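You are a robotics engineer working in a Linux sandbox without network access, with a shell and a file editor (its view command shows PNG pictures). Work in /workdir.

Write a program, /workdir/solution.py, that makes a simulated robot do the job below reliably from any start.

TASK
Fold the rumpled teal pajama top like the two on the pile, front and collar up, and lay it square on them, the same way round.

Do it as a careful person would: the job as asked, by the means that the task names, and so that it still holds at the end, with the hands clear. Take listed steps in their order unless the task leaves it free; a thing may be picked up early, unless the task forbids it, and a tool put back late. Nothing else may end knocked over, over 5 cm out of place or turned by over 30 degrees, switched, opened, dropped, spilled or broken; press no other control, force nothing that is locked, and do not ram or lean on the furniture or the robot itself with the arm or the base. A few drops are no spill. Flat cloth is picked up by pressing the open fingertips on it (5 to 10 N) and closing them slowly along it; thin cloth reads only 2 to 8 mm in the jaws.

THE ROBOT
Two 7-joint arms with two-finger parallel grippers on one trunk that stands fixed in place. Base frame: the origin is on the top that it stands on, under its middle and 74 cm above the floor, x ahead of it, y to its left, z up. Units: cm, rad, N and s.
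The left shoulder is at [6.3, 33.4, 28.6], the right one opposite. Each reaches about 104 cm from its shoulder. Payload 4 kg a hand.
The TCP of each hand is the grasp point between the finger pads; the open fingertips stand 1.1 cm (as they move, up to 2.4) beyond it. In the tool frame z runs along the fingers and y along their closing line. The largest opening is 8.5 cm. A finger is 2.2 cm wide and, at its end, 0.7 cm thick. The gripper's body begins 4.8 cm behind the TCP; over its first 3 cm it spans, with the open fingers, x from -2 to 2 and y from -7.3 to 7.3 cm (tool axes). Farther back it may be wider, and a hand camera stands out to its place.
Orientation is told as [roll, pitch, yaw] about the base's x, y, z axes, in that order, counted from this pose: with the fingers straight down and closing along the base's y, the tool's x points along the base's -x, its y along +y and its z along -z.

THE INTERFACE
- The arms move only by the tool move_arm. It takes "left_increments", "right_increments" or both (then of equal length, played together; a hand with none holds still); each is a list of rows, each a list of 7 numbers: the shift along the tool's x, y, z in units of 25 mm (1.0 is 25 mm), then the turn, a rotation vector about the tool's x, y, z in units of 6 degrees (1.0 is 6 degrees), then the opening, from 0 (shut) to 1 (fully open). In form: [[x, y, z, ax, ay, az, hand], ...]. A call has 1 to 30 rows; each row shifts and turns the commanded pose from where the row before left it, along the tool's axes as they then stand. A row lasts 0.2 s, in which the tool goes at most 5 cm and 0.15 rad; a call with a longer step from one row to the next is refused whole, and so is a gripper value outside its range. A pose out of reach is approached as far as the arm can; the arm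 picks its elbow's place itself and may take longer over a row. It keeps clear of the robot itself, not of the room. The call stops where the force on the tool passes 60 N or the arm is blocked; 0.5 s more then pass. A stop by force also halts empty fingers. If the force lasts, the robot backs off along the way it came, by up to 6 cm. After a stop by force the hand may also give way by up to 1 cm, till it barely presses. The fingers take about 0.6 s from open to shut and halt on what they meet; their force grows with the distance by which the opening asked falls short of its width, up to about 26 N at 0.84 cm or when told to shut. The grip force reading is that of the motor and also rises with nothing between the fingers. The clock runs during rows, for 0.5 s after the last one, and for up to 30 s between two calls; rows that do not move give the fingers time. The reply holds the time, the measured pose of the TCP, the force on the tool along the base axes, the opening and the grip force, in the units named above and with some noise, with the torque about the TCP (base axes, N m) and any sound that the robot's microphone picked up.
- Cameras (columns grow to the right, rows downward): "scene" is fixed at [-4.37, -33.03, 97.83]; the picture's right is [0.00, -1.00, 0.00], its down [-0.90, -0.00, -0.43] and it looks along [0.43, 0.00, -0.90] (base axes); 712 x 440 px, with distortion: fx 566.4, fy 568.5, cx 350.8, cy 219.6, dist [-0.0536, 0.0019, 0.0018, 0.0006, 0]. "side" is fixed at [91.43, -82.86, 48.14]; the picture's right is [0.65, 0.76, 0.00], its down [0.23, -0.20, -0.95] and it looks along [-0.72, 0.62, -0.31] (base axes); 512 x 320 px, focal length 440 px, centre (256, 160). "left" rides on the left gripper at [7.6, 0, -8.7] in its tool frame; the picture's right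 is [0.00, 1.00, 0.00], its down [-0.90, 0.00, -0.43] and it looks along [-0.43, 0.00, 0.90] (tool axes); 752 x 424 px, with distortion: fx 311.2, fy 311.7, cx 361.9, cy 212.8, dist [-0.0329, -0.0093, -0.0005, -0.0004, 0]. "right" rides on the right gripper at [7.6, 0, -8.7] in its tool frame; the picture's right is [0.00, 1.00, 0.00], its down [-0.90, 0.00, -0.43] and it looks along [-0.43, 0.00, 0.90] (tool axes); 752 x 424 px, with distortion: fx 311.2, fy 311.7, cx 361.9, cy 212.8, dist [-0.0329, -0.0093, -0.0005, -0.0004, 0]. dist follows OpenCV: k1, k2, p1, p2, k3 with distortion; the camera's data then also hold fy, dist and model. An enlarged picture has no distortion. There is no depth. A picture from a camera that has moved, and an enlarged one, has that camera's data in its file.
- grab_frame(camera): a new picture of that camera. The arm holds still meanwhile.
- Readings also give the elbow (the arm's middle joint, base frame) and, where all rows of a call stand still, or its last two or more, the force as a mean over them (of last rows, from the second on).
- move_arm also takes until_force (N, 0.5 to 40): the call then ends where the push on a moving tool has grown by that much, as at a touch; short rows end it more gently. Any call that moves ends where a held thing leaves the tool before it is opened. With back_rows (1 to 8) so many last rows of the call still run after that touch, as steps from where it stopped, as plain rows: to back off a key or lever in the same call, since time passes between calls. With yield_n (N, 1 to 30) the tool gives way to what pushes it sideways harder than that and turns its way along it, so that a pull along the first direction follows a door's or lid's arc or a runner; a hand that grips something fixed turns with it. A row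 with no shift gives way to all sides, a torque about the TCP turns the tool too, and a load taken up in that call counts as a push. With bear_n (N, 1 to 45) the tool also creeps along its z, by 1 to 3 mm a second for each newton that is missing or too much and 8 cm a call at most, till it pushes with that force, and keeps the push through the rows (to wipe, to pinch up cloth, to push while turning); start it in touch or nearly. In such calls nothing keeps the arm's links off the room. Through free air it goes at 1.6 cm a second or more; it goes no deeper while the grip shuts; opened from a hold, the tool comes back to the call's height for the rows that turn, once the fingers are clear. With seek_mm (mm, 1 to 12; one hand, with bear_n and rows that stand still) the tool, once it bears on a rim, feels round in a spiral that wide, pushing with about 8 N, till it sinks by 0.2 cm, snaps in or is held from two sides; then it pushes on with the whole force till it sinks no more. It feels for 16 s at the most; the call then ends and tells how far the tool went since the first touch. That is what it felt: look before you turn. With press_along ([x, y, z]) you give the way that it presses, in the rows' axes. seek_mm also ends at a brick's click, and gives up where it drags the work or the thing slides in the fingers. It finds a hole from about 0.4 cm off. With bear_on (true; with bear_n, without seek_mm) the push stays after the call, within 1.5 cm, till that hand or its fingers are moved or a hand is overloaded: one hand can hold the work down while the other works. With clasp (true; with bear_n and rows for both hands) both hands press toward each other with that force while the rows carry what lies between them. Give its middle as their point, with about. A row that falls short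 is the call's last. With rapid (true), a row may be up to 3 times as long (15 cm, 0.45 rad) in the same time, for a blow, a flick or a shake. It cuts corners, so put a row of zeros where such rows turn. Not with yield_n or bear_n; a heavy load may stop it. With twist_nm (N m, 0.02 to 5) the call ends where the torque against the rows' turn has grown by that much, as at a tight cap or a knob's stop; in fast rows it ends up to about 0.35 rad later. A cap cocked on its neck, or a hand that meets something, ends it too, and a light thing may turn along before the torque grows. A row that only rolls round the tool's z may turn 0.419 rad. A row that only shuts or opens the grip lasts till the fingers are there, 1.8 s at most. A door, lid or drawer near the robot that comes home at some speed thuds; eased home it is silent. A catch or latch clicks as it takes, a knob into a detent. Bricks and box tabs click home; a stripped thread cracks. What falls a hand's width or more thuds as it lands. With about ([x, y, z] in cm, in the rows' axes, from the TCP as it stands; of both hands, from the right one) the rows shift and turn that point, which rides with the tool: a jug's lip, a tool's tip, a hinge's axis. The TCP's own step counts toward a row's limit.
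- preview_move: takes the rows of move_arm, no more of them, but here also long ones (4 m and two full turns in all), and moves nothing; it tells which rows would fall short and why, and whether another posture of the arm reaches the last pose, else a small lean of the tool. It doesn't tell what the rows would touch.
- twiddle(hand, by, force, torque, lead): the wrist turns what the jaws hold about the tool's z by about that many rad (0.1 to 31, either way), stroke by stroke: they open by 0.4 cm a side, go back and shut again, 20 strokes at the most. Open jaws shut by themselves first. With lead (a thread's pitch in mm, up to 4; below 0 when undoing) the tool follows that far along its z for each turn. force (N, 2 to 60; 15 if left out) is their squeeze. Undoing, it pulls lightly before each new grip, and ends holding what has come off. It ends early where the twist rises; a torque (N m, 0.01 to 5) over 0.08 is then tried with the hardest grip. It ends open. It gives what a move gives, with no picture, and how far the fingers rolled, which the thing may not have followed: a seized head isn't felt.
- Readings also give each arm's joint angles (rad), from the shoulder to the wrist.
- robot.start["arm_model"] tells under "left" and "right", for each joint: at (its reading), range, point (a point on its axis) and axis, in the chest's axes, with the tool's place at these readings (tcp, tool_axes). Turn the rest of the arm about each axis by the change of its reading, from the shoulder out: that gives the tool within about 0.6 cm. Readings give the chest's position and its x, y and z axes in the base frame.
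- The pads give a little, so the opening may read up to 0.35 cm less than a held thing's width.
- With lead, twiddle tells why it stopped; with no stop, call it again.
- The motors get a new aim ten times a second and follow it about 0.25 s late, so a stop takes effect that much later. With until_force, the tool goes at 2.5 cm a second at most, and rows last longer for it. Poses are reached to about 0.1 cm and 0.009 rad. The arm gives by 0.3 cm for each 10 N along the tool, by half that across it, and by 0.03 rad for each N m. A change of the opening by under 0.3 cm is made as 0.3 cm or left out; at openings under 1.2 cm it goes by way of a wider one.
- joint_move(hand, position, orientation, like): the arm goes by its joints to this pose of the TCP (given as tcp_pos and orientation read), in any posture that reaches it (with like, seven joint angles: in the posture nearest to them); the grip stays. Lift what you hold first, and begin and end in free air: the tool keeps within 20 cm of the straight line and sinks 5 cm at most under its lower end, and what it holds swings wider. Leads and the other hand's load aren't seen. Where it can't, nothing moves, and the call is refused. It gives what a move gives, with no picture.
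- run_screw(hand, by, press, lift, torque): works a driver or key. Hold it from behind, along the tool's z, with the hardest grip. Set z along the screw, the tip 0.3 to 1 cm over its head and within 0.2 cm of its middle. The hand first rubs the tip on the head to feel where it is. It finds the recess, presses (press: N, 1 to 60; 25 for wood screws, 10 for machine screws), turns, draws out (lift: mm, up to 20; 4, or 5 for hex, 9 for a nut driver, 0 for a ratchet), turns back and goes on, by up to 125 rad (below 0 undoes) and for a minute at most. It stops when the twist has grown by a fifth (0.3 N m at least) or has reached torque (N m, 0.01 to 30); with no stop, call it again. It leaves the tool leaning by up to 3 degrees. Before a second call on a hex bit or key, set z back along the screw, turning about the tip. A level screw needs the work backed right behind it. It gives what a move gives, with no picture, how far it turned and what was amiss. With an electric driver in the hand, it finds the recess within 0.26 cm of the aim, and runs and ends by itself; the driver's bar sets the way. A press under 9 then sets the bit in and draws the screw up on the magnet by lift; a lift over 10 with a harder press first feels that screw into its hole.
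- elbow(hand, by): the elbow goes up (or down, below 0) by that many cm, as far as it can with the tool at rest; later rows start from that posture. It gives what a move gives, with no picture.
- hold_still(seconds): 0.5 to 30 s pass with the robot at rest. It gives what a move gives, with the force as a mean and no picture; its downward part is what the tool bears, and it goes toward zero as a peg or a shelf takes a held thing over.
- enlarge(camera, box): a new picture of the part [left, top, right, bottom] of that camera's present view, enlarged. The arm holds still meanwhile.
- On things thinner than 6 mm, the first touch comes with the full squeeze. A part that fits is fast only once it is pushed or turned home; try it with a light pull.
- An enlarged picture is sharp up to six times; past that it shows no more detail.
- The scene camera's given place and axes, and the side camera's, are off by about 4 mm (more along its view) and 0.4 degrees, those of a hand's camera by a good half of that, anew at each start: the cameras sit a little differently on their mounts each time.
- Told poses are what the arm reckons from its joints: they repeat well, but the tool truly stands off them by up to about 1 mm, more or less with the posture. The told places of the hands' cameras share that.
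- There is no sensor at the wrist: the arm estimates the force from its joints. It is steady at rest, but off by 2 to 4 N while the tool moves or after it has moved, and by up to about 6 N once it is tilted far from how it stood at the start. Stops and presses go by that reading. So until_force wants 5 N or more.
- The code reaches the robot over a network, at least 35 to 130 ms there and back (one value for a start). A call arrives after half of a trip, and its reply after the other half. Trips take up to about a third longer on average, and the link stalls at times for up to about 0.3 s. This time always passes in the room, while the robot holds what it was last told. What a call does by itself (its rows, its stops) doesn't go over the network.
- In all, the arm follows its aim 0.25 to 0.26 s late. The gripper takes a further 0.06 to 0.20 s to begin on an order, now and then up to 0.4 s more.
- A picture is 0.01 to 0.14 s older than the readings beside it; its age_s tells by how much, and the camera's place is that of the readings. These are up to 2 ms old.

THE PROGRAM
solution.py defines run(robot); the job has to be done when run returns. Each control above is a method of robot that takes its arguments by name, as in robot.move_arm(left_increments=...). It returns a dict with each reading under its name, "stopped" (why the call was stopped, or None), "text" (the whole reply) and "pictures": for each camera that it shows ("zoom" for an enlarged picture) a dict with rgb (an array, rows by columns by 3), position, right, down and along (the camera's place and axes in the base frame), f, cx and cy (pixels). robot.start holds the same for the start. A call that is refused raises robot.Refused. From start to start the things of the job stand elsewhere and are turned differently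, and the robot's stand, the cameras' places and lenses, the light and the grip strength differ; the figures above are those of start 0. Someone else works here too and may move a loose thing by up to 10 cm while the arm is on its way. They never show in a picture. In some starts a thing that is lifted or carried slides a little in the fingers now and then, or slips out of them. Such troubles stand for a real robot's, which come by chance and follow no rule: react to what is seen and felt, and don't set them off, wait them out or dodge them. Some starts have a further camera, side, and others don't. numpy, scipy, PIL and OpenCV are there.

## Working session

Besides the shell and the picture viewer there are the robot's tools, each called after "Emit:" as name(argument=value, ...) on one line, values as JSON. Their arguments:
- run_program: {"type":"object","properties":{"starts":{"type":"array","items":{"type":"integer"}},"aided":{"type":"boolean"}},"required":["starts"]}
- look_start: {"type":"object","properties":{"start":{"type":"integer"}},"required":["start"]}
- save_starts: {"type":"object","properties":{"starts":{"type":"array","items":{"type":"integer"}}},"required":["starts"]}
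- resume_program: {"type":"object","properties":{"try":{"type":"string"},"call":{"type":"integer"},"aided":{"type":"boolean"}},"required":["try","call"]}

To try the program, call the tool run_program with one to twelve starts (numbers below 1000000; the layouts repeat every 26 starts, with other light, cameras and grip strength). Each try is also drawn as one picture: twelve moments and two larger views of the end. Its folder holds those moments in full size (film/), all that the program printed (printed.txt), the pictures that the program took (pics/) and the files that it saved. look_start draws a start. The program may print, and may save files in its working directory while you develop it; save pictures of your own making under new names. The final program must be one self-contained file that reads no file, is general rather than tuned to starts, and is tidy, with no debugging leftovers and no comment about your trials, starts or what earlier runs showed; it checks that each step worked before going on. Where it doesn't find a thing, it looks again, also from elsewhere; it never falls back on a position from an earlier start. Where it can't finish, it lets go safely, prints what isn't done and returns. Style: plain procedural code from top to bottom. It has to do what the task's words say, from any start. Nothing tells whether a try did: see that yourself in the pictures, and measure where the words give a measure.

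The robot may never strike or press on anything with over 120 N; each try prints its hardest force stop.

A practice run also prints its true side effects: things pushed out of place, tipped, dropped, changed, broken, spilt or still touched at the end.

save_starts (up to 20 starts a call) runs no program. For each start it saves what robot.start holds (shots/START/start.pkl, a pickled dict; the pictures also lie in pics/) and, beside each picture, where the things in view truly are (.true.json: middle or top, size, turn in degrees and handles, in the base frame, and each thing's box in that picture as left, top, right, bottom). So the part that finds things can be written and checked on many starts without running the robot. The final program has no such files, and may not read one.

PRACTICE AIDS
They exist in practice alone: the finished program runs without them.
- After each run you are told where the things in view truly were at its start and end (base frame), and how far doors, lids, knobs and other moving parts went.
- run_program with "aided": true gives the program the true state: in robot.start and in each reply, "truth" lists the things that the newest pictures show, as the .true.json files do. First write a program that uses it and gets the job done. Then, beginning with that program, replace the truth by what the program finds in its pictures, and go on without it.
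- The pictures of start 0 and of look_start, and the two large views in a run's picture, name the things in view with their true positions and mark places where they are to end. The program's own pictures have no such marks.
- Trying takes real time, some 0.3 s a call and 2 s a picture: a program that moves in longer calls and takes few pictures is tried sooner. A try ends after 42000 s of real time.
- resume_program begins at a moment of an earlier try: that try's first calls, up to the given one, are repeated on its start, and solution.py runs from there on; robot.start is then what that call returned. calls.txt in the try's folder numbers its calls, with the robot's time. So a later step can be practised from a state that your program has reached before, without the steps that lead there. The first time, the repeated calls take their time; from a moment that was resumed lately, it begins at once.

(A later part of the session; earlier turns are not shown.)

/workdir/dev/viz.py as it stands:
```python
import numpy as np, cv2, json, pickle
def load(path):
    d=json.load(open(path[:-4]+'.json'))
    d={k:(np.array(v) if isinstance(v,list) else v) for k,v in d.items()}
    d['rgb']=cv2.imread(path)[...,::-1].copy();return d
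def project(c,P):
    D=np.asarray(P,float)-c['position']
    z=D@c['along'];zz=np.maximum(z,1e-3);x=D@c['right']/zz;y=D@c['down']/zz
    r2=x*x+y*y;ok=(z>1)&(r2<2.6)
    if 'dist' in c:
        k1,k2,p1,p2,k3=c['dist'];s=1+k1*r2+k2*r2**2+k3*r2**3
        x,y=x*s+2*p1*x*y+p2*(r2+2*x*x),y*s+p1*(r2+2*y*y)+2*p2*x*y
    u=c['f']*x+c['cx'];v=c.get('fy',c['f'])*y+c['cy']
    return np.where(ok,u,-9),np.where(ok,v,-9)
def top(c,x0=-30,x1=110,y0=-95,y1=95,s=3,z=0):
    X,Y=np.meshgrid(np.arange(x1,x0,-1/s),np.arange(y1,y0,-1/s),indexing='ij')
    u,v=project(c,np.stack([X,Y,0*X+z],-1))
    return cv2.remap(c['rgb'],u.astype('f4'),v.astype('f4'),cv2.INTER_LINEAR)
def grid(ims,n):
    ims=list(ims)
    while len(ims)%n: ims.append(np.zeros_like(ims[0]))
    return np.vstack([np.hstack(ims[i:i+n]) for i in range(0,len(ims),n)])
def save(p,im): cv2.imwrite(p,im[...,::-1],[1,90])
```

```bash
cd /workdir; ls runs; cat dev/lib.py; cat solution.py
```

```text
003_start0
004_start1
004_start13
004_start3
004_start7
005_start0
005_start1
005_start15
005_start2
005_start24
005_start6
006_start1
006_start11
006_start13
006_start18
006_start21
006_start22
006_start27
006_start29
006_start3
006_start33
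006_start7
006_start8
007_start11
008_start11
009_start1
009_start11
009_start13
009_start18
009_start21
009_start22
009_start27
009_start29
009_start3
009_start33
009_start7
009_start8
import time, json, os, pickle
import numpy as np, cv2
from scipy.spatial.transform import Rotation as Rot
from viz import *
np.set_printoptions(suppress=True,linewidth=200)
R0=np.diag([-1.,1,-1]);TIP=2.33
A=lambda *a: np.array(a[0] if len(a)==1 else a,float)
SH={'left':A(6,33),'right':A(6,-33)};OTHER={'left':'right','right':'left'}
def unit(v): v=A(v);return v/np.linalg.norm(v)
def dirn(deg): return A(np.cos(np.radians(deg)),np.sin(np.radians(deg)))
def ang(v): return np.degrees(np.arctan2(v[1],v[0]))
def near(a,ref,per=180): return (a-ref+per/2)%per-per/2+ref
def perp(v): return A(-v[1],v[0])
norm=np.linalg.norm
# pose = x y z (closed fingertips) yaw leanx leany gap(cm)
def rot(s): return (Rot.from_rotvec([s[5],-s[4],0],degrees=True)*Rot.from_euler('z',s[3],degrees=True)).as_matrix()@R0
def tcp(s): return s[:3]-TIP*rot(s)[:,2]
def az(h,p): return ang(A(p[:2])-SH[h])
def meas(r,h,ref=None):
    p=A(r[h+'_tcp_pos']);R=Rot.from_euler('xyz',r[h+'_orientation']).as_matrix()@R0
    z=R[:,2];lean=z[:2]/max(norm(z[:2]),1e-9)*np.degrees(np.arccos(np.clip(-z[2],-1,1)))
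    M=Rot.from_rotvec([lean[1],-lean[0],0],degrees=True).as_matrix().T@R@R0
    if ref is None: ref=az(h,p)+180+np.degrees(r[h+'_joint angles'][6])*(1 if h=='right' else -1)
    return A(*(p+TIP*z),near(ang(M[:,0]),ref,360),*lean,min(8.5,r[h+'_finger_gap']) if r[h+'_grasp_force']<4 else 0)
def retract(gap): return 5.7-np.sqrt(5.7**2-(gap/2-.5)**2)-.03
def strain(h,p,lean):
    t=np.radians(norm(lean));z=A(*(A(lean)/max(norm(lean),1e-9)*np.sin(t)),-np.cos(t))
    w=A(p[:3])-33.3*z-A(*SH[h],28.6);d=norm(w);r=norm(w[:2]);dd=np.clip(d,25,73)
    e=np.arctan2(r,w[2])+np.arccos((dd*dd+31.4**2-42.1**2)/(2*dd*31.4))
    f=A(*(w[:2]/r*np.sin(e)),np.cos(e))
    return max(26.5-d,d-71,(np.degrees(np.arccos(f@z))-108)/3,12-r,0)
def autolean(h,p,along=None,base=(0,0)):
    d=unit(A(p[:2])-SH[h]) if along is None else dirn(along)
    return min((A(base)+d*t for t in np.arange(-60,81,2.)),key=lambda l:strain(h,p,l)*100+norm(l-base))
def viewpose(h,target,height=55,gap=8.5):
    d=unit(A(target[:2])-SH[h]);s=A(0,0,0,ang(d)+180,*(d*25.5),gap);R=rot(s)
    cam=A(*(A(target[:2])-d*.18*height),height)
    s[:3]=cam-R@A(7.6,0,-8.7-TIP);return s
class Bot:
    def __init__(s,robot):
        s.robot=robot;s.r=robot.start;s.t0=time.time();s.n=0
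        s.truth=s.r.get('truth')
        if 'left_tcp_pos' not in s.r: s.r=robot.hold_still(seconds=.5)
        s.cmd={h:meas(s.r,h) for h in SH};s.log=open('log.txt','a')
    def say(s,*a): print(*a,file=s.log,flush=True)
    def plan(s,h,way,step,turn):
        c=s.cmd[h].copy();out=[]
        for w in way:
            e=c.copy()
            if 's' in w: e[:len(w['s'])]=w['s']
            if 'p' in w: e[:len(w['p'])]=w['p']
            if 'z' in w: e[2]=w['z']
            if 'd' in w: e[:3]+=w['d']
            if 'yaw' in w: e[3]=w['yaw']
            if 'lean' in w: e[4:6]=w['lean']
            elif 'p' in w: e[4:6]=autolean(h,e,base=w.get('base',(0,0)))
            if 'g' in w: e[6]=w['g']
            a=np.radians(abs(e[3]-c[3])+norm(e[4:6]-c[4:6]))
            n=max(w.get('n',1),int(np.ceil(norm(tcp(e)-tcp(c))/w.get('step',step))),int(np.ceil(a/turn)))
            out.append((c,e,n,w.get('ramp',False)));c=e
        return out
    def move(s,left=None,right=None,step=4.5,turn=.145,tag='',**kw):
        ways={h:(w if isinstance(w,list) else [w]) for h,w in (('left',left),('right',right)) if w is not None}
        pl={h:s.plan(h,w,step,turn) for h,w in ways.items()}
        K=max(len(v) for v in pl.values())
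        ns=[max(v[k][2] for v in pl.values() if k<len(v)) for k in range(K)]
        poses={}
        for h,v in pl.items():
            L=[]
            for k,n in enumerate(ns):
                if k>=len(v): L+=[L[-1]]*n;continue
                c,e,_,ramp=v[k]
                for i in range(1,n+1):
                    x=c+(e-c)*i/n
                    if not ramp: x[6]=e[6]
                    L.append(x)
            poses[h]=L
        for a in range(0,sum(ns),30):
            args={}
            for h,L in poses.items():
                c=s.cmd[h];rows=[]
                for e in L[a:a+30]:
                    R=rot(c)
                    rows.append([float(x) for x in (*(R.T@(tcp(e)-tcp(c))/2.5),*(Rot.from_matrix(R.T@rot(e)).as_rotvec()/np.radians(6)),np.clip(e[6]/8.5,0,1))]);c=e
                args[h+'_increments']=rows;s.cmd[h]=c.copy()
            t=time.time();t0=s.r['time']
            s.r=s.robot.move_arm(**args,**kw);s.report(tag,t,t0,poses,len(rows),'bear_n' in kw)
            if s.r['stopped']: break
        return s.r
    def jmove(s,h,e,like=None,tag='jm'):
        t=time.time();t0=s.r['time']
        if like is None:
            sg=1 if h=='right' else -1;a=az(h,e)
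            like=[sg*np.radians(a),.3,0,1.5,0,1.,sg*np.radians(e[3]-a-180)]
        try: s.r=s.robot.joint_move(hand=h,position=[float(x) for x in tcp(e)],orientation=[float(x) for x in Rot.from_matrix(rot(e)@R0).as_euler('xyz')],like=[float(x) for x in like])
        except s.robot.Refused as x:
            s.say('refused',x);return s.move(**{h:dict(s=e[:6])})
        s.cmd[h][:6]=e[:6];s.report(tag,t,t0,[h])
    def report(s,tag,t,t0,hands,n=0,sync=False):
        r=s.r;s.truth=r.get('truth') or s.truth
        s.say(f"[{tag}] t={r['time']:.1f} (+{r['time']-t0:.1f}, {n} rows) real {time.time()-t:.0f}s",r['stopped'] or '')
        for h in hands:
            m=meas(r,h,s.cmd[h][3]);e=m-s.cmd[h]
            s.say('   ',h[0],m[:6].round(1),'err',e[:3].round(2),round(np.abs(e[3:6]).max(),1),'F',r[h+'_force'],'gap',r[h+'_finger_gap'],r[h+'_grasp_force'],'q',np.round(r[h+'_joint angles'],1))
            if sync or r['stopped'] or 'out of reach' in r['text']: s.cmd[h][:6]=m[:6]
        for l in r['text'].split('\n'):
            if not l.startswith(('left_','right_','time','chest')) and 'joints allow' not in l: s.say('    !',l[:250])
    def pic(s,cam,name=None):
        x=s.robot.grab_frame(camera=cam);c=x['pictures'][cam];s.truth=x.get('truth') or s.truth
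        T=s.shirt()
        if T and name: s.say('    pic',name,'own',T['own_corners'],'neck',T['neck'],'open',T['lies_open'],'top',T['top_z'])
        if name:
            s.n+=1;pickle.dump((c,T),open(f'p{s.n:02d}_{name}.pkl','wb'))
        return c
    def shirt(s):
        for t in s.truth or []:
            if t['name'].startswith('teal'): return t
def heap_frame(T):
    a=A([[31.8,-31.1],[29.9,-25.2],[37.1,-23.6],[18.3,-28.0],[27.8,-20.6]]);b=A(T['own_corners']+[T['neck']])[:,:2]
    za=(a-a.mean(0))@[1,1j];zb=(b-b.mean(0))@[1,1j];th=np.angle(np.sum(zb*za.conj()))
    def f(p): z=((A(p[:2])-a.mean(0))@[1,1j])*np.exp(1j*th);return A(z.real+b.mean(0)[0],z.imag+b.mean(0)[1])
    return f,np.degrees(th)
def startno(): return int(os.getcwd().split('start')[-1].split('_')[0])
def yawfor(h,p,ridge,turn=0):
    """yaw with this ridge such that the wrist is mid-range over a later turn"""
    return near(ridge,az(h,p)+180-turn/2)
def home(b):
    for h,a in (('right',-10),('left',10)): b.jmove(h,viewpose(h,SH[h]+dirn(a)*55))
def pinch(b,G,gap=3.,z0=0,press=-.15,above=8,tag='pinch'):
    W={};V={}
    for h,(p,y) in G.items():
        l=autolean(h,[*p,0],along=y);t=np.radians(norm(l));low=z0+1.1*np.sin(t)-retract(gap)
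        W[h]=[dict(s=[*p,z0+above,y,*l,gap])]
        V[h]=[dict(z=low+1.2,n=2),dict(z=low-press,n=2),dict(g=0,n=3,ramp=True,d=[0,0,.04]),dict(d=[0,0,.02],n=1)]
    b.move(**W,tag='over');b.move(**V,tag=tag)
def look(b,c,name,h=None,height=58):
    h=h or ('left' if c[1]>0 else 'right');o=OTHER[h]
    b.move(**{k:dict(p=[*b.cmd[k][:2],max(22,b.cmd[k][2])],g=8.5) for k in SH},tag='up')
    park=viewpose(o,SH[o]+dirn(40 if o=='left' else -40)*45,42)
    b.jmove(o,park);b.jmove(h,viewpose(h,c,height))
    return b.pic(h,name)
class Fr:
    def __init__(s,o,hd): s.o=A(o);s.hd=hd;s.ey=dirn(hd);s.ex=dirn(hd-90)
    def __call__(s,a,b): return s.o+a*s.ex+b*s.ey
def frame_from(T,idx):
    best=None
    for sg in (1,-1):
        K=A([[-15.3*sg,0],[15.3*sg,0],[24.7*sg,33],[-24.7*sg,33],[0,41.6]])[idx];P=A(T['own_corners']+[T['neck']])[idx,:2]
        za=(K-K.mean(0))@[1,1j];zb=(P-P.mean(0))@[1,1j];th=np.angle(np.sum(zb*za.conj()));e=np.abs(za*np.exp(1j*th)-zb).max()
        o=P.mean(0)@[1,1j]-(K.mean(0)@[1,1j])*np.exp(1j*th)
        if best is None or e<best[0]: best=(e,Fr((o.real,o.imag),np.degrees(th)+90),sg)
    return best
def letgo(n=2,g=3,up=6): return [dict(g=g,n=n,ramp=True,d=[0,0,.3]),dict(d=[0,0,.2]),dict(d=[0,0,up])]
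def arc(p,q,z0,z1,H,n=6):
    return [dict(p=[*(A(p)+(A(q)-A(p))*(1-np.cos(t))/2),z0+(z1-z0)*t/np.pi+H*np.sin(t)]) for t in np.linspace(0,np.pi,n+1)[1:]]
def variant(name):
    for i in range(100):
        try: os.close(os.open(f'/tmp/variant_{name}_{i}',os.O_CREAT|os.O_EXCL));return i
        except FileExistsError: pass
def layway(end,d,L,extra,zend=1.0,**first):
    """hang L long, touch down and drag along d so that the hand ends at `end`"""
    end=A(end);s=end-d*(L+extra)
    return [dict(p=[*s,L+2],**first),dict(n=2,d=[0,0,.1]),dict(p=[*(s+d*(8+extra*.6)),L-7]),dict(p=[*(end-d*(extra*.4+1)),zend+2]),dict(p=[*end,zend])]
import sys; sys.path.insert(0,'/workdir/dev')
from lib import *
def two_lay(b,pa,pb,ra,rb,width,L,d,endmid,extra,ridge_along=True):
    """pinch pa (left) and pb (right), lay along d"""
    turn=near(ang(perp(d))-ang(pa-pb),0,180);u=dirn(ang(pa-pb)+turn)
    if u[1]<0: u=-u;turn=near(turn+180,0,360)
    yl,yr=yawfor('left',pa,ra,turn),yawfor('right',pb,rb,turn)
    pinch(b,{'left':(pa,yl),'right':(pb,yr)})
    yl2=near(ang(u)+(0 if ridge_along else 90),yl+turn);yr2=near(ang(u)+(0 if ridge_along else 90),yr+turn)
    b.move(left=[dict(d=[0,0,12])]+layway(endmid+u*width/2,d,L,extra,yaw=yl2)[:2],right=[dict(d=[0,0,12])]+layway(endmid-u*width/2,d,L,extra,yaw=yr2)[:2],tag='hang')
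    b.pic('side','hang2');b.pic('scene','hang2')
    b.move(left=layway(endmid+u*width/2,d,L,extra)[2:]+letgo(),right=layway(endmid-u*width/2,d,L,extra)[2:]+letgo(),tag='lay')
def run(robot):
    b=Bot(robot);T=b.shirt();f,th=heap_frame(T);s=startno()
    v=[1,3,7,8,11,13,18,21,22,27,29,33].index(s)
    home(b)
    if v<6:
        p=f((29.4,-15.8));out=th+100;tw=[0,60,120,180,240,300][v]
        yaw=yawfor('right',p,out);pinch(b,{'right':(p,yaw)})
        d=dirn(-25);y2=near(yaw-out+ang(d)+tw,190,360)
        b.move(right=[dict(d=[0,0,15])]+layway((68,-25),d,43,8,yaw=y2)+letgo(),left=dict(s=viewpose('left',(30,70))),tag='trail')
        look(b,(45,-12),'trail');T=b.shirt();K=A(T['own_corners'])[:,:2];c=A(T['centre'][:2])
        i,j=(0,1) if K[0][1]>K[1][1] else (1,0)
        pa,pb=K[i]+unit(c-K[i])*1.5,K[j]+unit(c-K[j])*1.5
        if norm(pa-pb)<15: return
        d=dirn(160);two_lay(b,pa,pb,ang(c-K[i]),ang(c-K[j]),28,42,d,A(28,-5),8,v%2==0)
    else:
        p=f((19.2,-29.3));out=th+205;tw=[0,60,120,180,240,300][v-6]
        yaw=yawfor('right',p,out);pinch(b,{'right':(p,yaw)})
        d=dirn(-70);y2=near(yaw-out+ang(d)+tw,190,360)
        b.move(right=[dict(d=[0,0,15])]+layway((50,-42),d,51,8,yaw=y2,zend=3),left=dict(s=viewpose('left',(30,70))),tag='trail')
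        b.jmove('left',viewpose('left',(38,-8)));b.pic('left','trail');T=b.shirt();K=A(T['own_corners'])[:,:2];c=A(T['centre'][:2])
        k=1 if v%2 else 2;p=K[k]+unit(c-K[k])*1.5
        pinch(b,{'left':(p,yawfor('left',p,ang(c-K[k])))})
        d=dirn(160);u=dirn(70);w=46;L=30 if k==1 else 34;e=A(31,-4)
        yl=near(70,b.cmd['left'][3]);yr=near(70,b.cmd['right'][3])
        b.move(left=[dict(d=[0,0,12])]+layway(e+u*w/2,d,L,8,yaw=yl)+letgo(),right=[dict(d=[0,0,12])]+layway(e-u*w/2,d,L,8,yaw=yr)+letgo(),tag='diag')
        look(b,(45,-10),'diag');T=b.shirt();e,F,sg=frame_from(T,[2,3,4]);b.say('frame',e)
        if e>3: return
        pa,pb=F(14,36.8),F(-14,36.8)
        if pa[1]<pb[1]: pa,pb=pb,pa
        two_lay(b,pa,pb,F.hd+90,F.hd+90,27.5,38,dirn(160),A(30,-6),8)
    look(b,(45,-12),'flat')
```

```bash
cd /workdir; cat dev/viz.py dev/show.py dev/tops.py; ls runs/009_start27 runs/009_start33; cat runs/009_start27/log.txt | head -80
```

```text
import numpy as np, cv2, json, pickle
def load(path):
    d=json.load(open(path[:-4]+'.json'))
    d={k:(np.array(v) if isinstance(v,list) else v) for k,v in d.items()}
    d['rgb']=cv2.imread(path)[...,::-1].copy();return d
def project(c,P):
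    D=np.asarray(P,float)-c['position']
    z=D@c['along'];zz=np.maximum(z,1e-3);x=D@c['right']/zz;y=D@c['down']/zz
    r2=x*x+y*y;ok=(z>1)&(r2<2.6)
    if 'dist' in c:
        k1,k2,p1,p2,k3=c['dist'];s=1+k1*r2+k2*r2**2+k3*r2**3
        x,y=x*s+2*p1*x*y+p2*(r2+2*x*x),y*s+p1*(r2+2*y*y)+2*p2*x*y
    u=c['f']*x+c['cx'];v=c.get('fy',c['f'])*y+c['cy']
    return np.where(ok,u,-9),np.where(ok,v,-9)
def top(c,x0=-30,x1=110,y0=-95,y1=95,s=3,z=0):
    X,Y=np.meshgrid(np.arange(x1,x0,-1/s),np.arange(y1,y0,-1/s),indexing='ij')
    u,v=project(c,np.stack([X,Y,0*X+z],-1))
    return cv2.remap(c['rgb'],u.astype('f4'),v.astype('f4'),cv2.INTER_LINEAR)
def grid(ims,n):
    ims=list(ims)
    while len(ims)%n: ims.append(np.zeros_like(ims[0]))
    return np.vstack([np.hstack(ims[i:i+n]) for i in range(0,len(ims),n)])
def save(p,im): cv2.imwrite(p,im[...,::-1],[1,90])
import sys,glob,pickle
from viz import *
# usage: show.py ncols width globs...
n=int(sys.argv[1]);W=int(sys.argv[2]);ims=[]
for g in sys.argv[3:]:
    for f in sorted(glob.glob('/workdir/runs/'+g)):
        im=pickle.load(open(f,'rb'))[0]['rgb'] if f.endswith('pkl') else cv2.imread(f)[...,::-1]
        H=int(W*.58);s=min(W/im.shape[1],H/im.shape[0]);im=cv2.resize(im,None,fx=s,fy=s,interpolation=cv2.INTER_AREA)
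        o=np.zeros((H,W,3),'u1');o[:im.shape[0],:im.shape[1]]=im[:H,:W]
        cv2.putText(o,f.split('runs/')[1].replace('start','').rsplit('.',1)[0],(3,14),0,.5,(255,0,0),2);ims.append(o)
save('/tmp/a.jpg',grid(ims,n))
import sys,glob,pickle
from viz import *
# usage: tops.py ncols size_px half_cm globs... ; top-down view centred on the teal top
n=int(sys.argv[1]);W=int(sys.argv[2]);H=float(sys.argv[3]);ims=[]
for g in sys.argv[4:]:
    for f in sorted(glob.glob('/workdir/runs/'+g)):
        c,T=pickle.load(open(f,'rb'));m=np.round(T['centre'][:2]) if T else (40,0);s=W/(2*H)
        t=top(c,m[0]-H,m[0]+H,m[1]-H,m[1]+H,s,z=.5 if not T else min(T['centre'][2],6))[:W,:W].copy()
        for k in range(-100,120,10):
            cv2.line(t,(0,int((m[0]+H-k)*s)),(8,int((m[0]+H-k)*s)),(0,0,255),2);cv2.line(t,(int((m[1]+H-k)*s),W),(int((m[1]+H-k)*s),W-8),(0,0,255),2)
        if T:
            for i,p in enumerate(T['own_corners']+[T['neck']]): cv2.circle(t,(int((m[1]+H-p[1])*s),int((m[0]+H-p[0])*s)),3,[(255,0,0),(255,0,0),(255,255,0),(255,255,0),(255,0,255)][i],-1)
        cv2.putText(t,f.split('runs/')[1].replace('start','').rsplit('.',1)[0]+(' %.2f'%T['lies_open'] if T else ''),(3,14),0,.5,(255,0,0),2);ims.append(t)
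save('/tmp/a.jpg',grid(ims,n))
runs/009_start27:
calls.txt
film
film.png
log.txt
p01_trail.pkl
p02_diag.pkl
p03_hang2.pkl
p04_hang2.pkl
p05_flat.pkl
pics
printed.txt
solution.py

runs/009_start33:
calls.txt
film
film.png
log.txt
p01_trail.pkl
p02_diag.pkl
p03_hang2.pkl
p04_hang2.pkl
p05_flat.pkl
pics
printed.txt
solution.py
[jm] t=8.0 (+8.0, 0 rows) real 6s 
    r [ 48.3 -40.5  41.8 170.1  25.   -4.2] err [-0.01 -0.01  0.03] 0.3 F [-0.4, -0.8, -2.4] gap 8.51 0.1 q [-0.3 -0.1 -0.1  1.6 -0.   1.2  0. ]
[jm] t=15.5 (+7.5, 0 rows) real 6s 
    l [ 48.3  40.4  41.7 189.7  25.1   4.2] err [-0.03 -0.02 -0.04] 0.3 F [-1.0, 0.1, 0.3] gap 8.51 0.1 q [-0.4 -0.1 -0.2  1.6 -0.   1.2  0. ]
[over] t=19.2 (+3.7, 16 rows) real 3s 
    r [ 60.7 -60.    8.   65.1  -0.1   0. ] err [ 0.01 -0.03  0.  ] 0.1 F [-0.3, 0.5, 1.0] gap 3.04 0.0 q [-0.3  0.9  0.3  1.1 -0.3  1.1 -1.4]
[pinch] t=22.4 (+3.2, 8 rows) real 76s 
    r [ 60.8 -60.1   0.4  65.2   0.2  -0.3] err [ 0.16 -0.08  0.29] 0.3 F [0.0, -0.8, 4.6] gap 0.29 16.8 q [-0.3  1.   0.3  1.2 -0.3  1.  -1.4]
[trail] t=29.2 (+6.8, 30 rows) real 156s 
    l [ 23.5  59.9  41.8 237.1  13.8  21.3] err [ 0.01 -0.05  0.01] 0.1 F [-2.5, -0.2, 2.3] gap 8.51 0.1 q [-0.7 -0.3  0.2  1.8  0.1  1.2 -0.1]
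    r [ 39.   -8.5  41.7 222.5   5.9  11.4] err [-0.05  0.08  0.06] 0.2 F [-0.8, -1.0, -1.3] gap 0.25 16.3 q [ 0.2  0.1 -0.4  1.4 -0.1  1.5  0.2]
[trail] t=35.8 (+6.6, 30 rows) real 146s 
    l [ 23.5  59.9  41.8 237.   13.8  21.2] err [ 0.02 -0.06  0.01] 0.2 F [-2.5, -0.3, 2.4] gap 8.51 0.0 q [-0.7 -0.3  0.2  1.8  0.1  1.2 -0.1]
    r [ 49.9 -42.    3.  290.   -0.    0.1] err [-0.09  0.   -0.01] 0.1 F [0.0, -0.6, 0.3] gap 0.25 16.4 q [-0.5  0.7 -0.4  1.8  0.4  0.7  1.7]
[jm] t=40.2 (+4.4, 0 rows) real 102s 
    l [ 30.6   1.5  41.7 128.2  16.  -20. ] err [-0.01 -0.01 -0.03] 0.4 F [-1.9, 2.4, -2.1] gap 8.51 0.1 q [ 0.7 -0.1 -0.2  1.7 -0.   1.2  0. ]
    pic trail own [[41.2, -13.4, 0.6], [32.1, -2.7, 0.5], [41.9, 1.3, 1.3], [50.3, -41.1, 2.6]] neck [41.3, -21.2, 3.6] open 0.4 top 5.4
[over] t=42.6 (+2.4, 8 rows) real 40s 
    l [ 32.8  -4.1   7.9 119.6   0.2  -0. ] err [-0.01 -0.04 -0.11] 0.2 F [-2.1, 1.2, -0.2] gap 2.96 0.1 q [ 0.8  0.6 -0.2  1.8  0.1  0.8 -0. ]
[pinch] t=45.8 (+3.2, 8 rows) real 51s 
    l [ 32.9  -4.2   0.3 119.3  -0.2  -0.4] err [ 0.03 -0.15  0.16] 0.4 F [-3.4, 0.3, 6.5] gap 0.25 13.0 q [ 0.8  0.7 -0.1  1.8  0.2  0.6 -0. ]
[diag] t=52.9 (+7.1, 30 rows) real 83s 
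    l [38.9 17.6  1.1 70.   0.1 -0.1] err [ 0.06 -0.02 -0.03] 0.1 F [-3.9, -0.7, 1.3] gap 1.44 0.1 q [ 0.3  0.6 -0.2  2.1  0.4  0.4  1.1]
    r [ 23.1 -25.6   1.2 249.9 -12.9  -5.5] err [-0.04  0.05  0.07] 0.1 F [-0.1, -1.3, 0.4] gap 1.44 0.1 q [ 0.2  0.6 -0.3  2.4  0.3  0.4  0.4]
[diag] t=54.5 (+1.6, 4 rows) real 14s 
    l [38.8 17.6  7.5 70.   0.2 -0.1] err [-0.02  0.   -0.04] 0.2 F [-2.1, 0.7, 0.0] gap 3.04 0.0 q [ 0.2  0.5 -0.4  2.1  0.3  0.6  1.2]
    r [ 23.  -25.6   7.7 249.9 -12.9  -5.5] err [-0.09  0.05  0.16] 0.1 F [-0.5, -1.2, -1.1] gap 3.04 0.1 q [ 0.1  0.4 -0.4  2.4  0.2  0.7  0.6]
[up] t=56.0 (+1.5, 4 rows) real 1s 
    l [38.9 17.7 22.  70.   0.1 -0.2] err [-0.01  0.05  0.03] 0.2 F [-2.4, -2.2, -0.7] gap 8.51 0.0 q [ 0.1  0.2 -0.4  1.8  0.1  1.1  1.4]
    r [ 23.1 -25.5  22.1 250.1   0.1  -0. ] err [-0.04  0.13  0.06] 0.1 F [0.2, -1.7, -0.8] gap 8.47 0.0 q [-0.1 -0.2 -0.4  2.3 -0.1  1.1  1. ]
[jm] t=60.3 (+4.3, 0 rows) real 3s 
    l [ 33.   55.7  28.8 219.8  19.6  16.4] err [-0.02 -0.01  0.04] 0.2 F [-0.5, 0.0, 1.1] gap 8.51 0.0 q [-1.  -0.2 -0.2  2.1 -0.1  0.8  0.1]
[jm] t=63.9 (+3.6, 0 rows) real 3s 
    r [ 34.2 -16.4  44.7 210.3  22.   12.9] err [ 0.06  0.01 -0.04] 0.2 F [-1.6, -1.2, -1.2] gap 8.47 0.1 q [ 0.5 -0.3 -0.   1.7 -0.   1.3  0. ]
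    pic diag own [[46.2, -5.0, 1.1], [39.4, 19.0, 1.2], [63.9, -4.5, 0.8], [23.7, -25.6, 1.8]] neck [48.0, -24.8, 0.2] open 0.71 top 3.0
frame 2.3282618624390223
[over] t=68.5 (+4.6, 17 rows) real 3s 
    l [ 58.  -12.7   8.  207.4   0.2   0.1] err [-0.08 -0.07 -0.03] 0.2 F [-3.7, 0.1, 0.1] gap 2.96 0.1 q [ 0.6  1.2 -0.8  0.6  0.7  1.5 -1.4]
    r [ 33.2 -25.7   8.  207.5  -0.3  -0. ] err [-0.03 -0.08 -0.04] 0.3 F [-0.8, 0.4, 1.1] gap 3.04 0.1 q [ 0.3  0.3  0.1  2.3 -0.1  0.5  0.3]
[pinch] t=71.9 (+3.4, 8 rows) real 41s 
    l [ 58.  -12.7   0.3 207.5   0.    0. ] err [-0.01 -0.07  0.16] 0.0 F [-3.2, 2.2, 5.5] gap 0.32 20.6 q [ 0.5  1.3 -0.8  0.7  0.8  1.4 -1.5]
    r [ 33.3 -25.5   0.3 207.6   0.4   0.1] err [0.1  0.05 0.16] 0.4 F [-0.8, -1.4, 5.5] gap 0.25 14.5 q [ 0.3  0.6  0.   2.4 -0.1  0.2  0.3]
[hang] t=75.8 (+3.9, 16 rows) real 51s 
    l [ 77.9  -8.8  40.2 250.   36.6 -20.9] err [ 0.   -0.01  0.05] 0.3 F [-2.5, 1.0, 0.3] gap 0.32 21.1 q [ 0.4  0.9 -0.7  0.5  0.7  1.1 -2. ]
    r [ 68.6 -34.6  40.2 249.8  12.   -0.3] err [0.06 0.02 0.06] 0.2 F [-1.7, -0.4, -0.5] gap 0.25 14.3 q [-0.   0.7  0.1  0.5 -0.1  1.7  1.3]
    pic hang2 own [[65.1, -34.7, 4.6], [73.7, -6.3, 3.8], [77.3, -5.0, 32.2], [65.2, -41.3, 34.3]] neck [76.9, -23.6, 36.1] open 0.22 top 41.5
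    pic hang2 own [[65.3, -34.6, 4.5], [73.9, -6.4, 3.7], [77.2, -5.1, 32.2], [65.0, -41.3, 34.3]] neck [76.9, -23.6, 36.1] open 0.21 top 41.5
[lay] t=80.5 (+4.7, 20 rows) real 51s 
    l [ 34.7   6.8   7.6 250.1   0.2  -0.2] err [-0.02 -0.09  0.05] 0.2 F [-1.5, -0.3, 1.1] gap 3.0 0.2 q [ 0.2  0.6 -0.8  2.   0.6  0.8 -2.6]
    r [ 25.3 -19.    7.5 249.9  -3.2  -2.1] err [-0.01 -0.06  0.05] 0.2 F [-0.3, -0.7, -1.4] gap 3.04 0.1 q [ 0.7  0.3  0.   2.4 -0.   0.5  0.6]
[up] t=82.4 (+1.9, 4 rows) real 3s 
    l [ 34.6   6.8  22.  250.1   0.1  -0.3] err [-0.06 -0.08 -0.04] 0.3 F [-1.5, 1.0, 2.0] gap 8.51 0.1 q [ 0.   0.4 -1.   1.8  0.4  1.2 -2.3]
    r [ 25.3 -19.   22.  249.9  -0.   -0.1] err [ 0.01 -0.05  0.04] 0.1 F [0.0, -0.6, -0.9] gap 8.51 0.1 q [ 0.7 -0.1  0.   2.2  0.   1.1  0.6]
[jm] t=90.3 (+7.9, 0 rows) real 6s 
    l [ 33.1  55.7  28.8 220.1  19.5  16.3] err [ 0.   -0.02 -0.02] 0.1 F [-2.7, 0.6, 0.6] gap 8.51 0.0 q [-1.1 -0.2 -0.3  2.1 -0.1  0.8  0.1]
[jm] t=92.7 (+2.4, 0 rows) real 2s 
    r [ 33.9 -18.   44.8 208.2  22.5  12. ] err [-0.08 -0.01 -0.02] 0.1 F [-1.1, -0.9, -0.6] gap 8.51 0.1 q [ 0.5 -0.3 -0.   1.7 -0.   1.3  0. ]
    pic flat own [[57.9, -32.4, 0.2], [68.3, -3.3, 0.8], [39.4, 7.0, 0.1], [29.7, -27.2, 0.2]] neck [34.3, -7.8, 1.9] open 0.82 top 5.2
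```

```bash
cd /workdir/dev; python tops.py 4 380 36 '009_start2[127]/p0[125]*' '009_start33/p0[125]*' '009_start18/p0[12]*' '009_start29/p01*'; cp /tmp/a.jpg /tmp/b.jpg; python tops.py 3 400 36 '009_start[1378]/p01*' '009_start1[13]/p01*'
```

```text
(no output)
```

View /tmp/b.jpg

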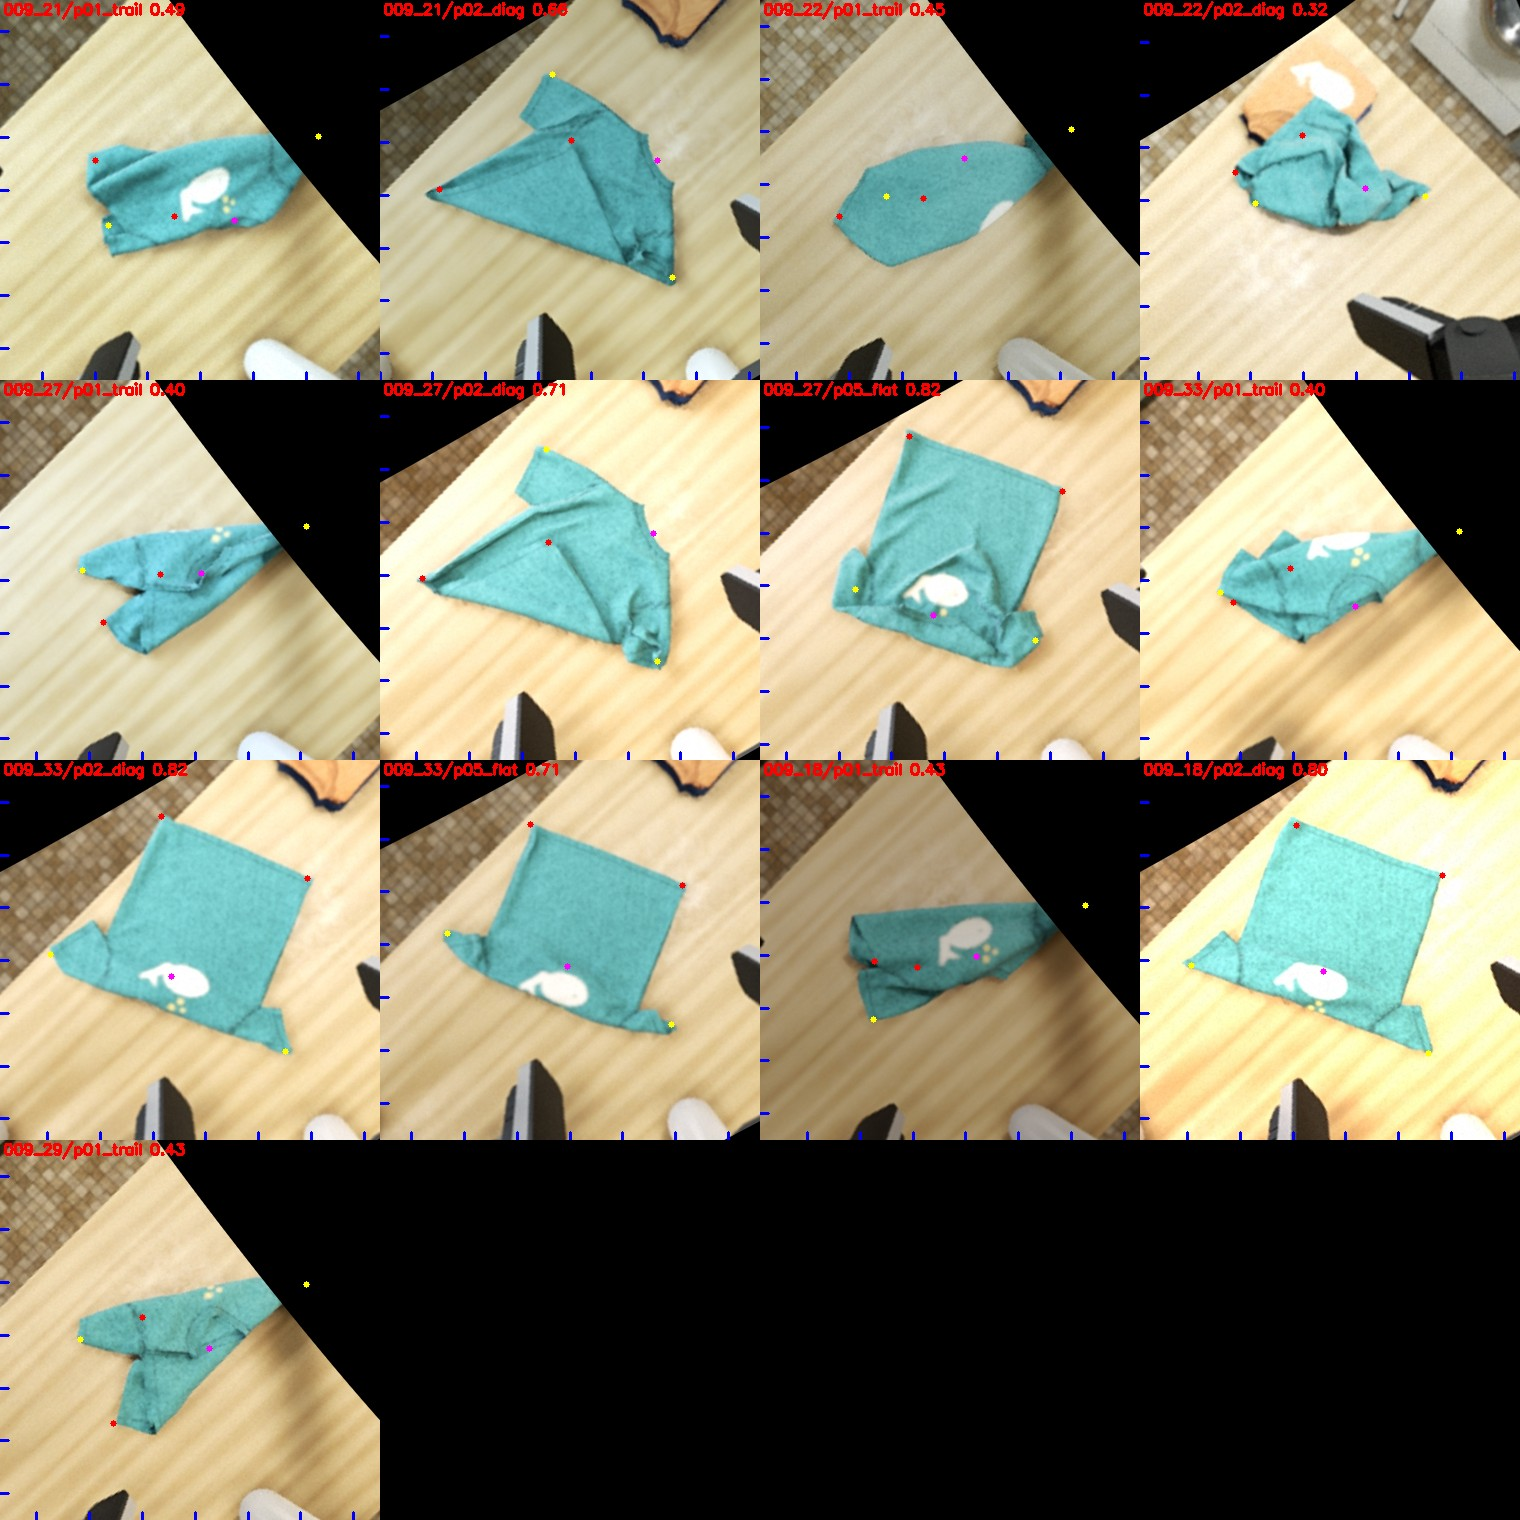

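View /tmp/a.jpg

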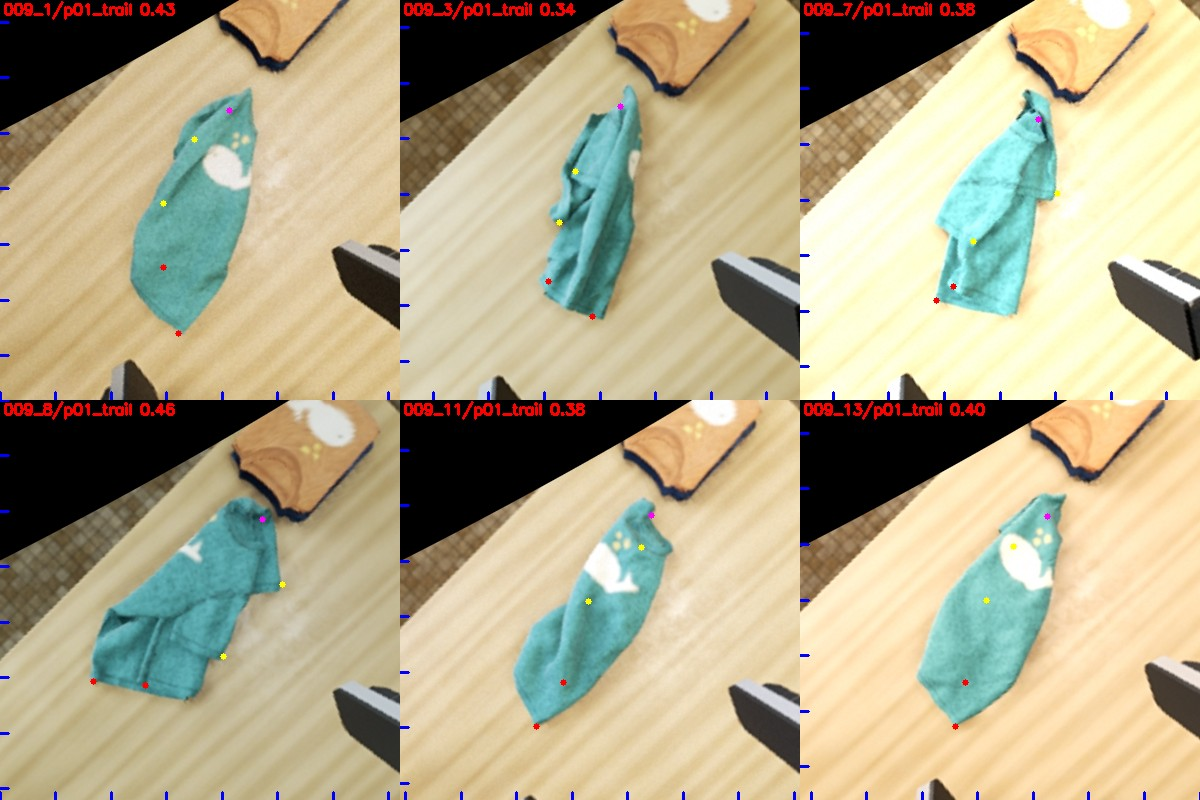

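```bash
cd /workdir; ls shots/2 shots/2/pics; python - <<'E'
import json,pickle
d=json.load(open('shots/2/pics/'+[f for f in __import__('os').listdir('shots/2/pics') if 'scene' in f and 'true' in f][0]))
print(json.dumps(d)[:2500])
E
tail -5 runs/009_start18/calls.txt; tail -3 runs/009_start18/log.txt; ls runs/005_start2 runs/005_start24
```

```text
shots/2:
pics
start.pkl

shots/2/pics:
000_left.json
000_left.png
000_left.true.json
000_right.json
000_right.png
000_right.true.json
000_scene.json
000_scene.png
000_scene.true.json
000_side.json
000_side.png
000_side.true.json
{"time_s": 0.0, "things": [{"name": "teal pajama top", "centre": [29.5, -18.0, 2.2], "corners": [[38.7, -24.4, 1.5], [35.8, -10.9, 1.7], [19.6, -13.0, 1.1], [25.5, -30.3, 0.5]], "top_z": 6.5, "own_corners": [[34.8, -19.8, 0.3], [28.8, -18.2, 0.2], [31.4, -11.3, 0.1], [24.8, -29.4, 0.2]], "lies_open": 0.22, "neck": [23.8, -17.4, 0.2], "box": [278, 284, 406, 416]}, {"name": "folded pajama top", "centre": [45.3, 1.0, 3.1], "size": [18.9, 22.9, 2.1], "yaw": 46.0, "tilt": 0, "foot_top_z": [2.1, 4.2], "box": [438, 300, 540, 447]}, {"name": "folded pajama top", "centre": [44.7, 1.4, 1.0], "size": [18.9, 22.9, 2.1], "yaw": 44.0, "tilt": 0, "foot_top_z": [-0.2, 2.2], "box": [433, 300, 475, 415]}]}
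22 90.8 s move_arm
23 92.2 s move_arm
24 95.8 s joint_move
25 98.2 s joint_move
26 98.3 s grab_frame
[jm] t=98.2 (+2.4, 0 rows) real 2s 
    r [ 33.9 -18.   44.8 208.2  22.4  11.8] err [-0.03 -0.    0.02] 0.2 F [0.6, 0.1, -1.0] gap 8.48 0.1 q [ 0.5 -0.3 -0.   1.7 -0.   1.3  0. ]
    pic flat own [[43.6, -41.0, 0.2], [61.5, -17.1, 1.2], [39.3, -22.0, 0.1], [21.0, -22.7, 0.2]] neck [42.0, -19.6, 1.9] open 0.44 top 5.1
runs/005_start2:
calls.txt
film
film.png
log.txt
p01_L.pkl
p02_R.pkl
p03_L.pkl
p04_R.pkl
p05_L.pkl
p06_R.pkl
pics
printed.txt
solution.py

runs/005_start24:
calls.txt
film
film.png
log.txt
p01_L.pkl
p02_R.pkl
p03_L.pkl
p04_R.pkl
p05_L.pkl
p06_R.pkl
pics
printed.txt
solution.py
```

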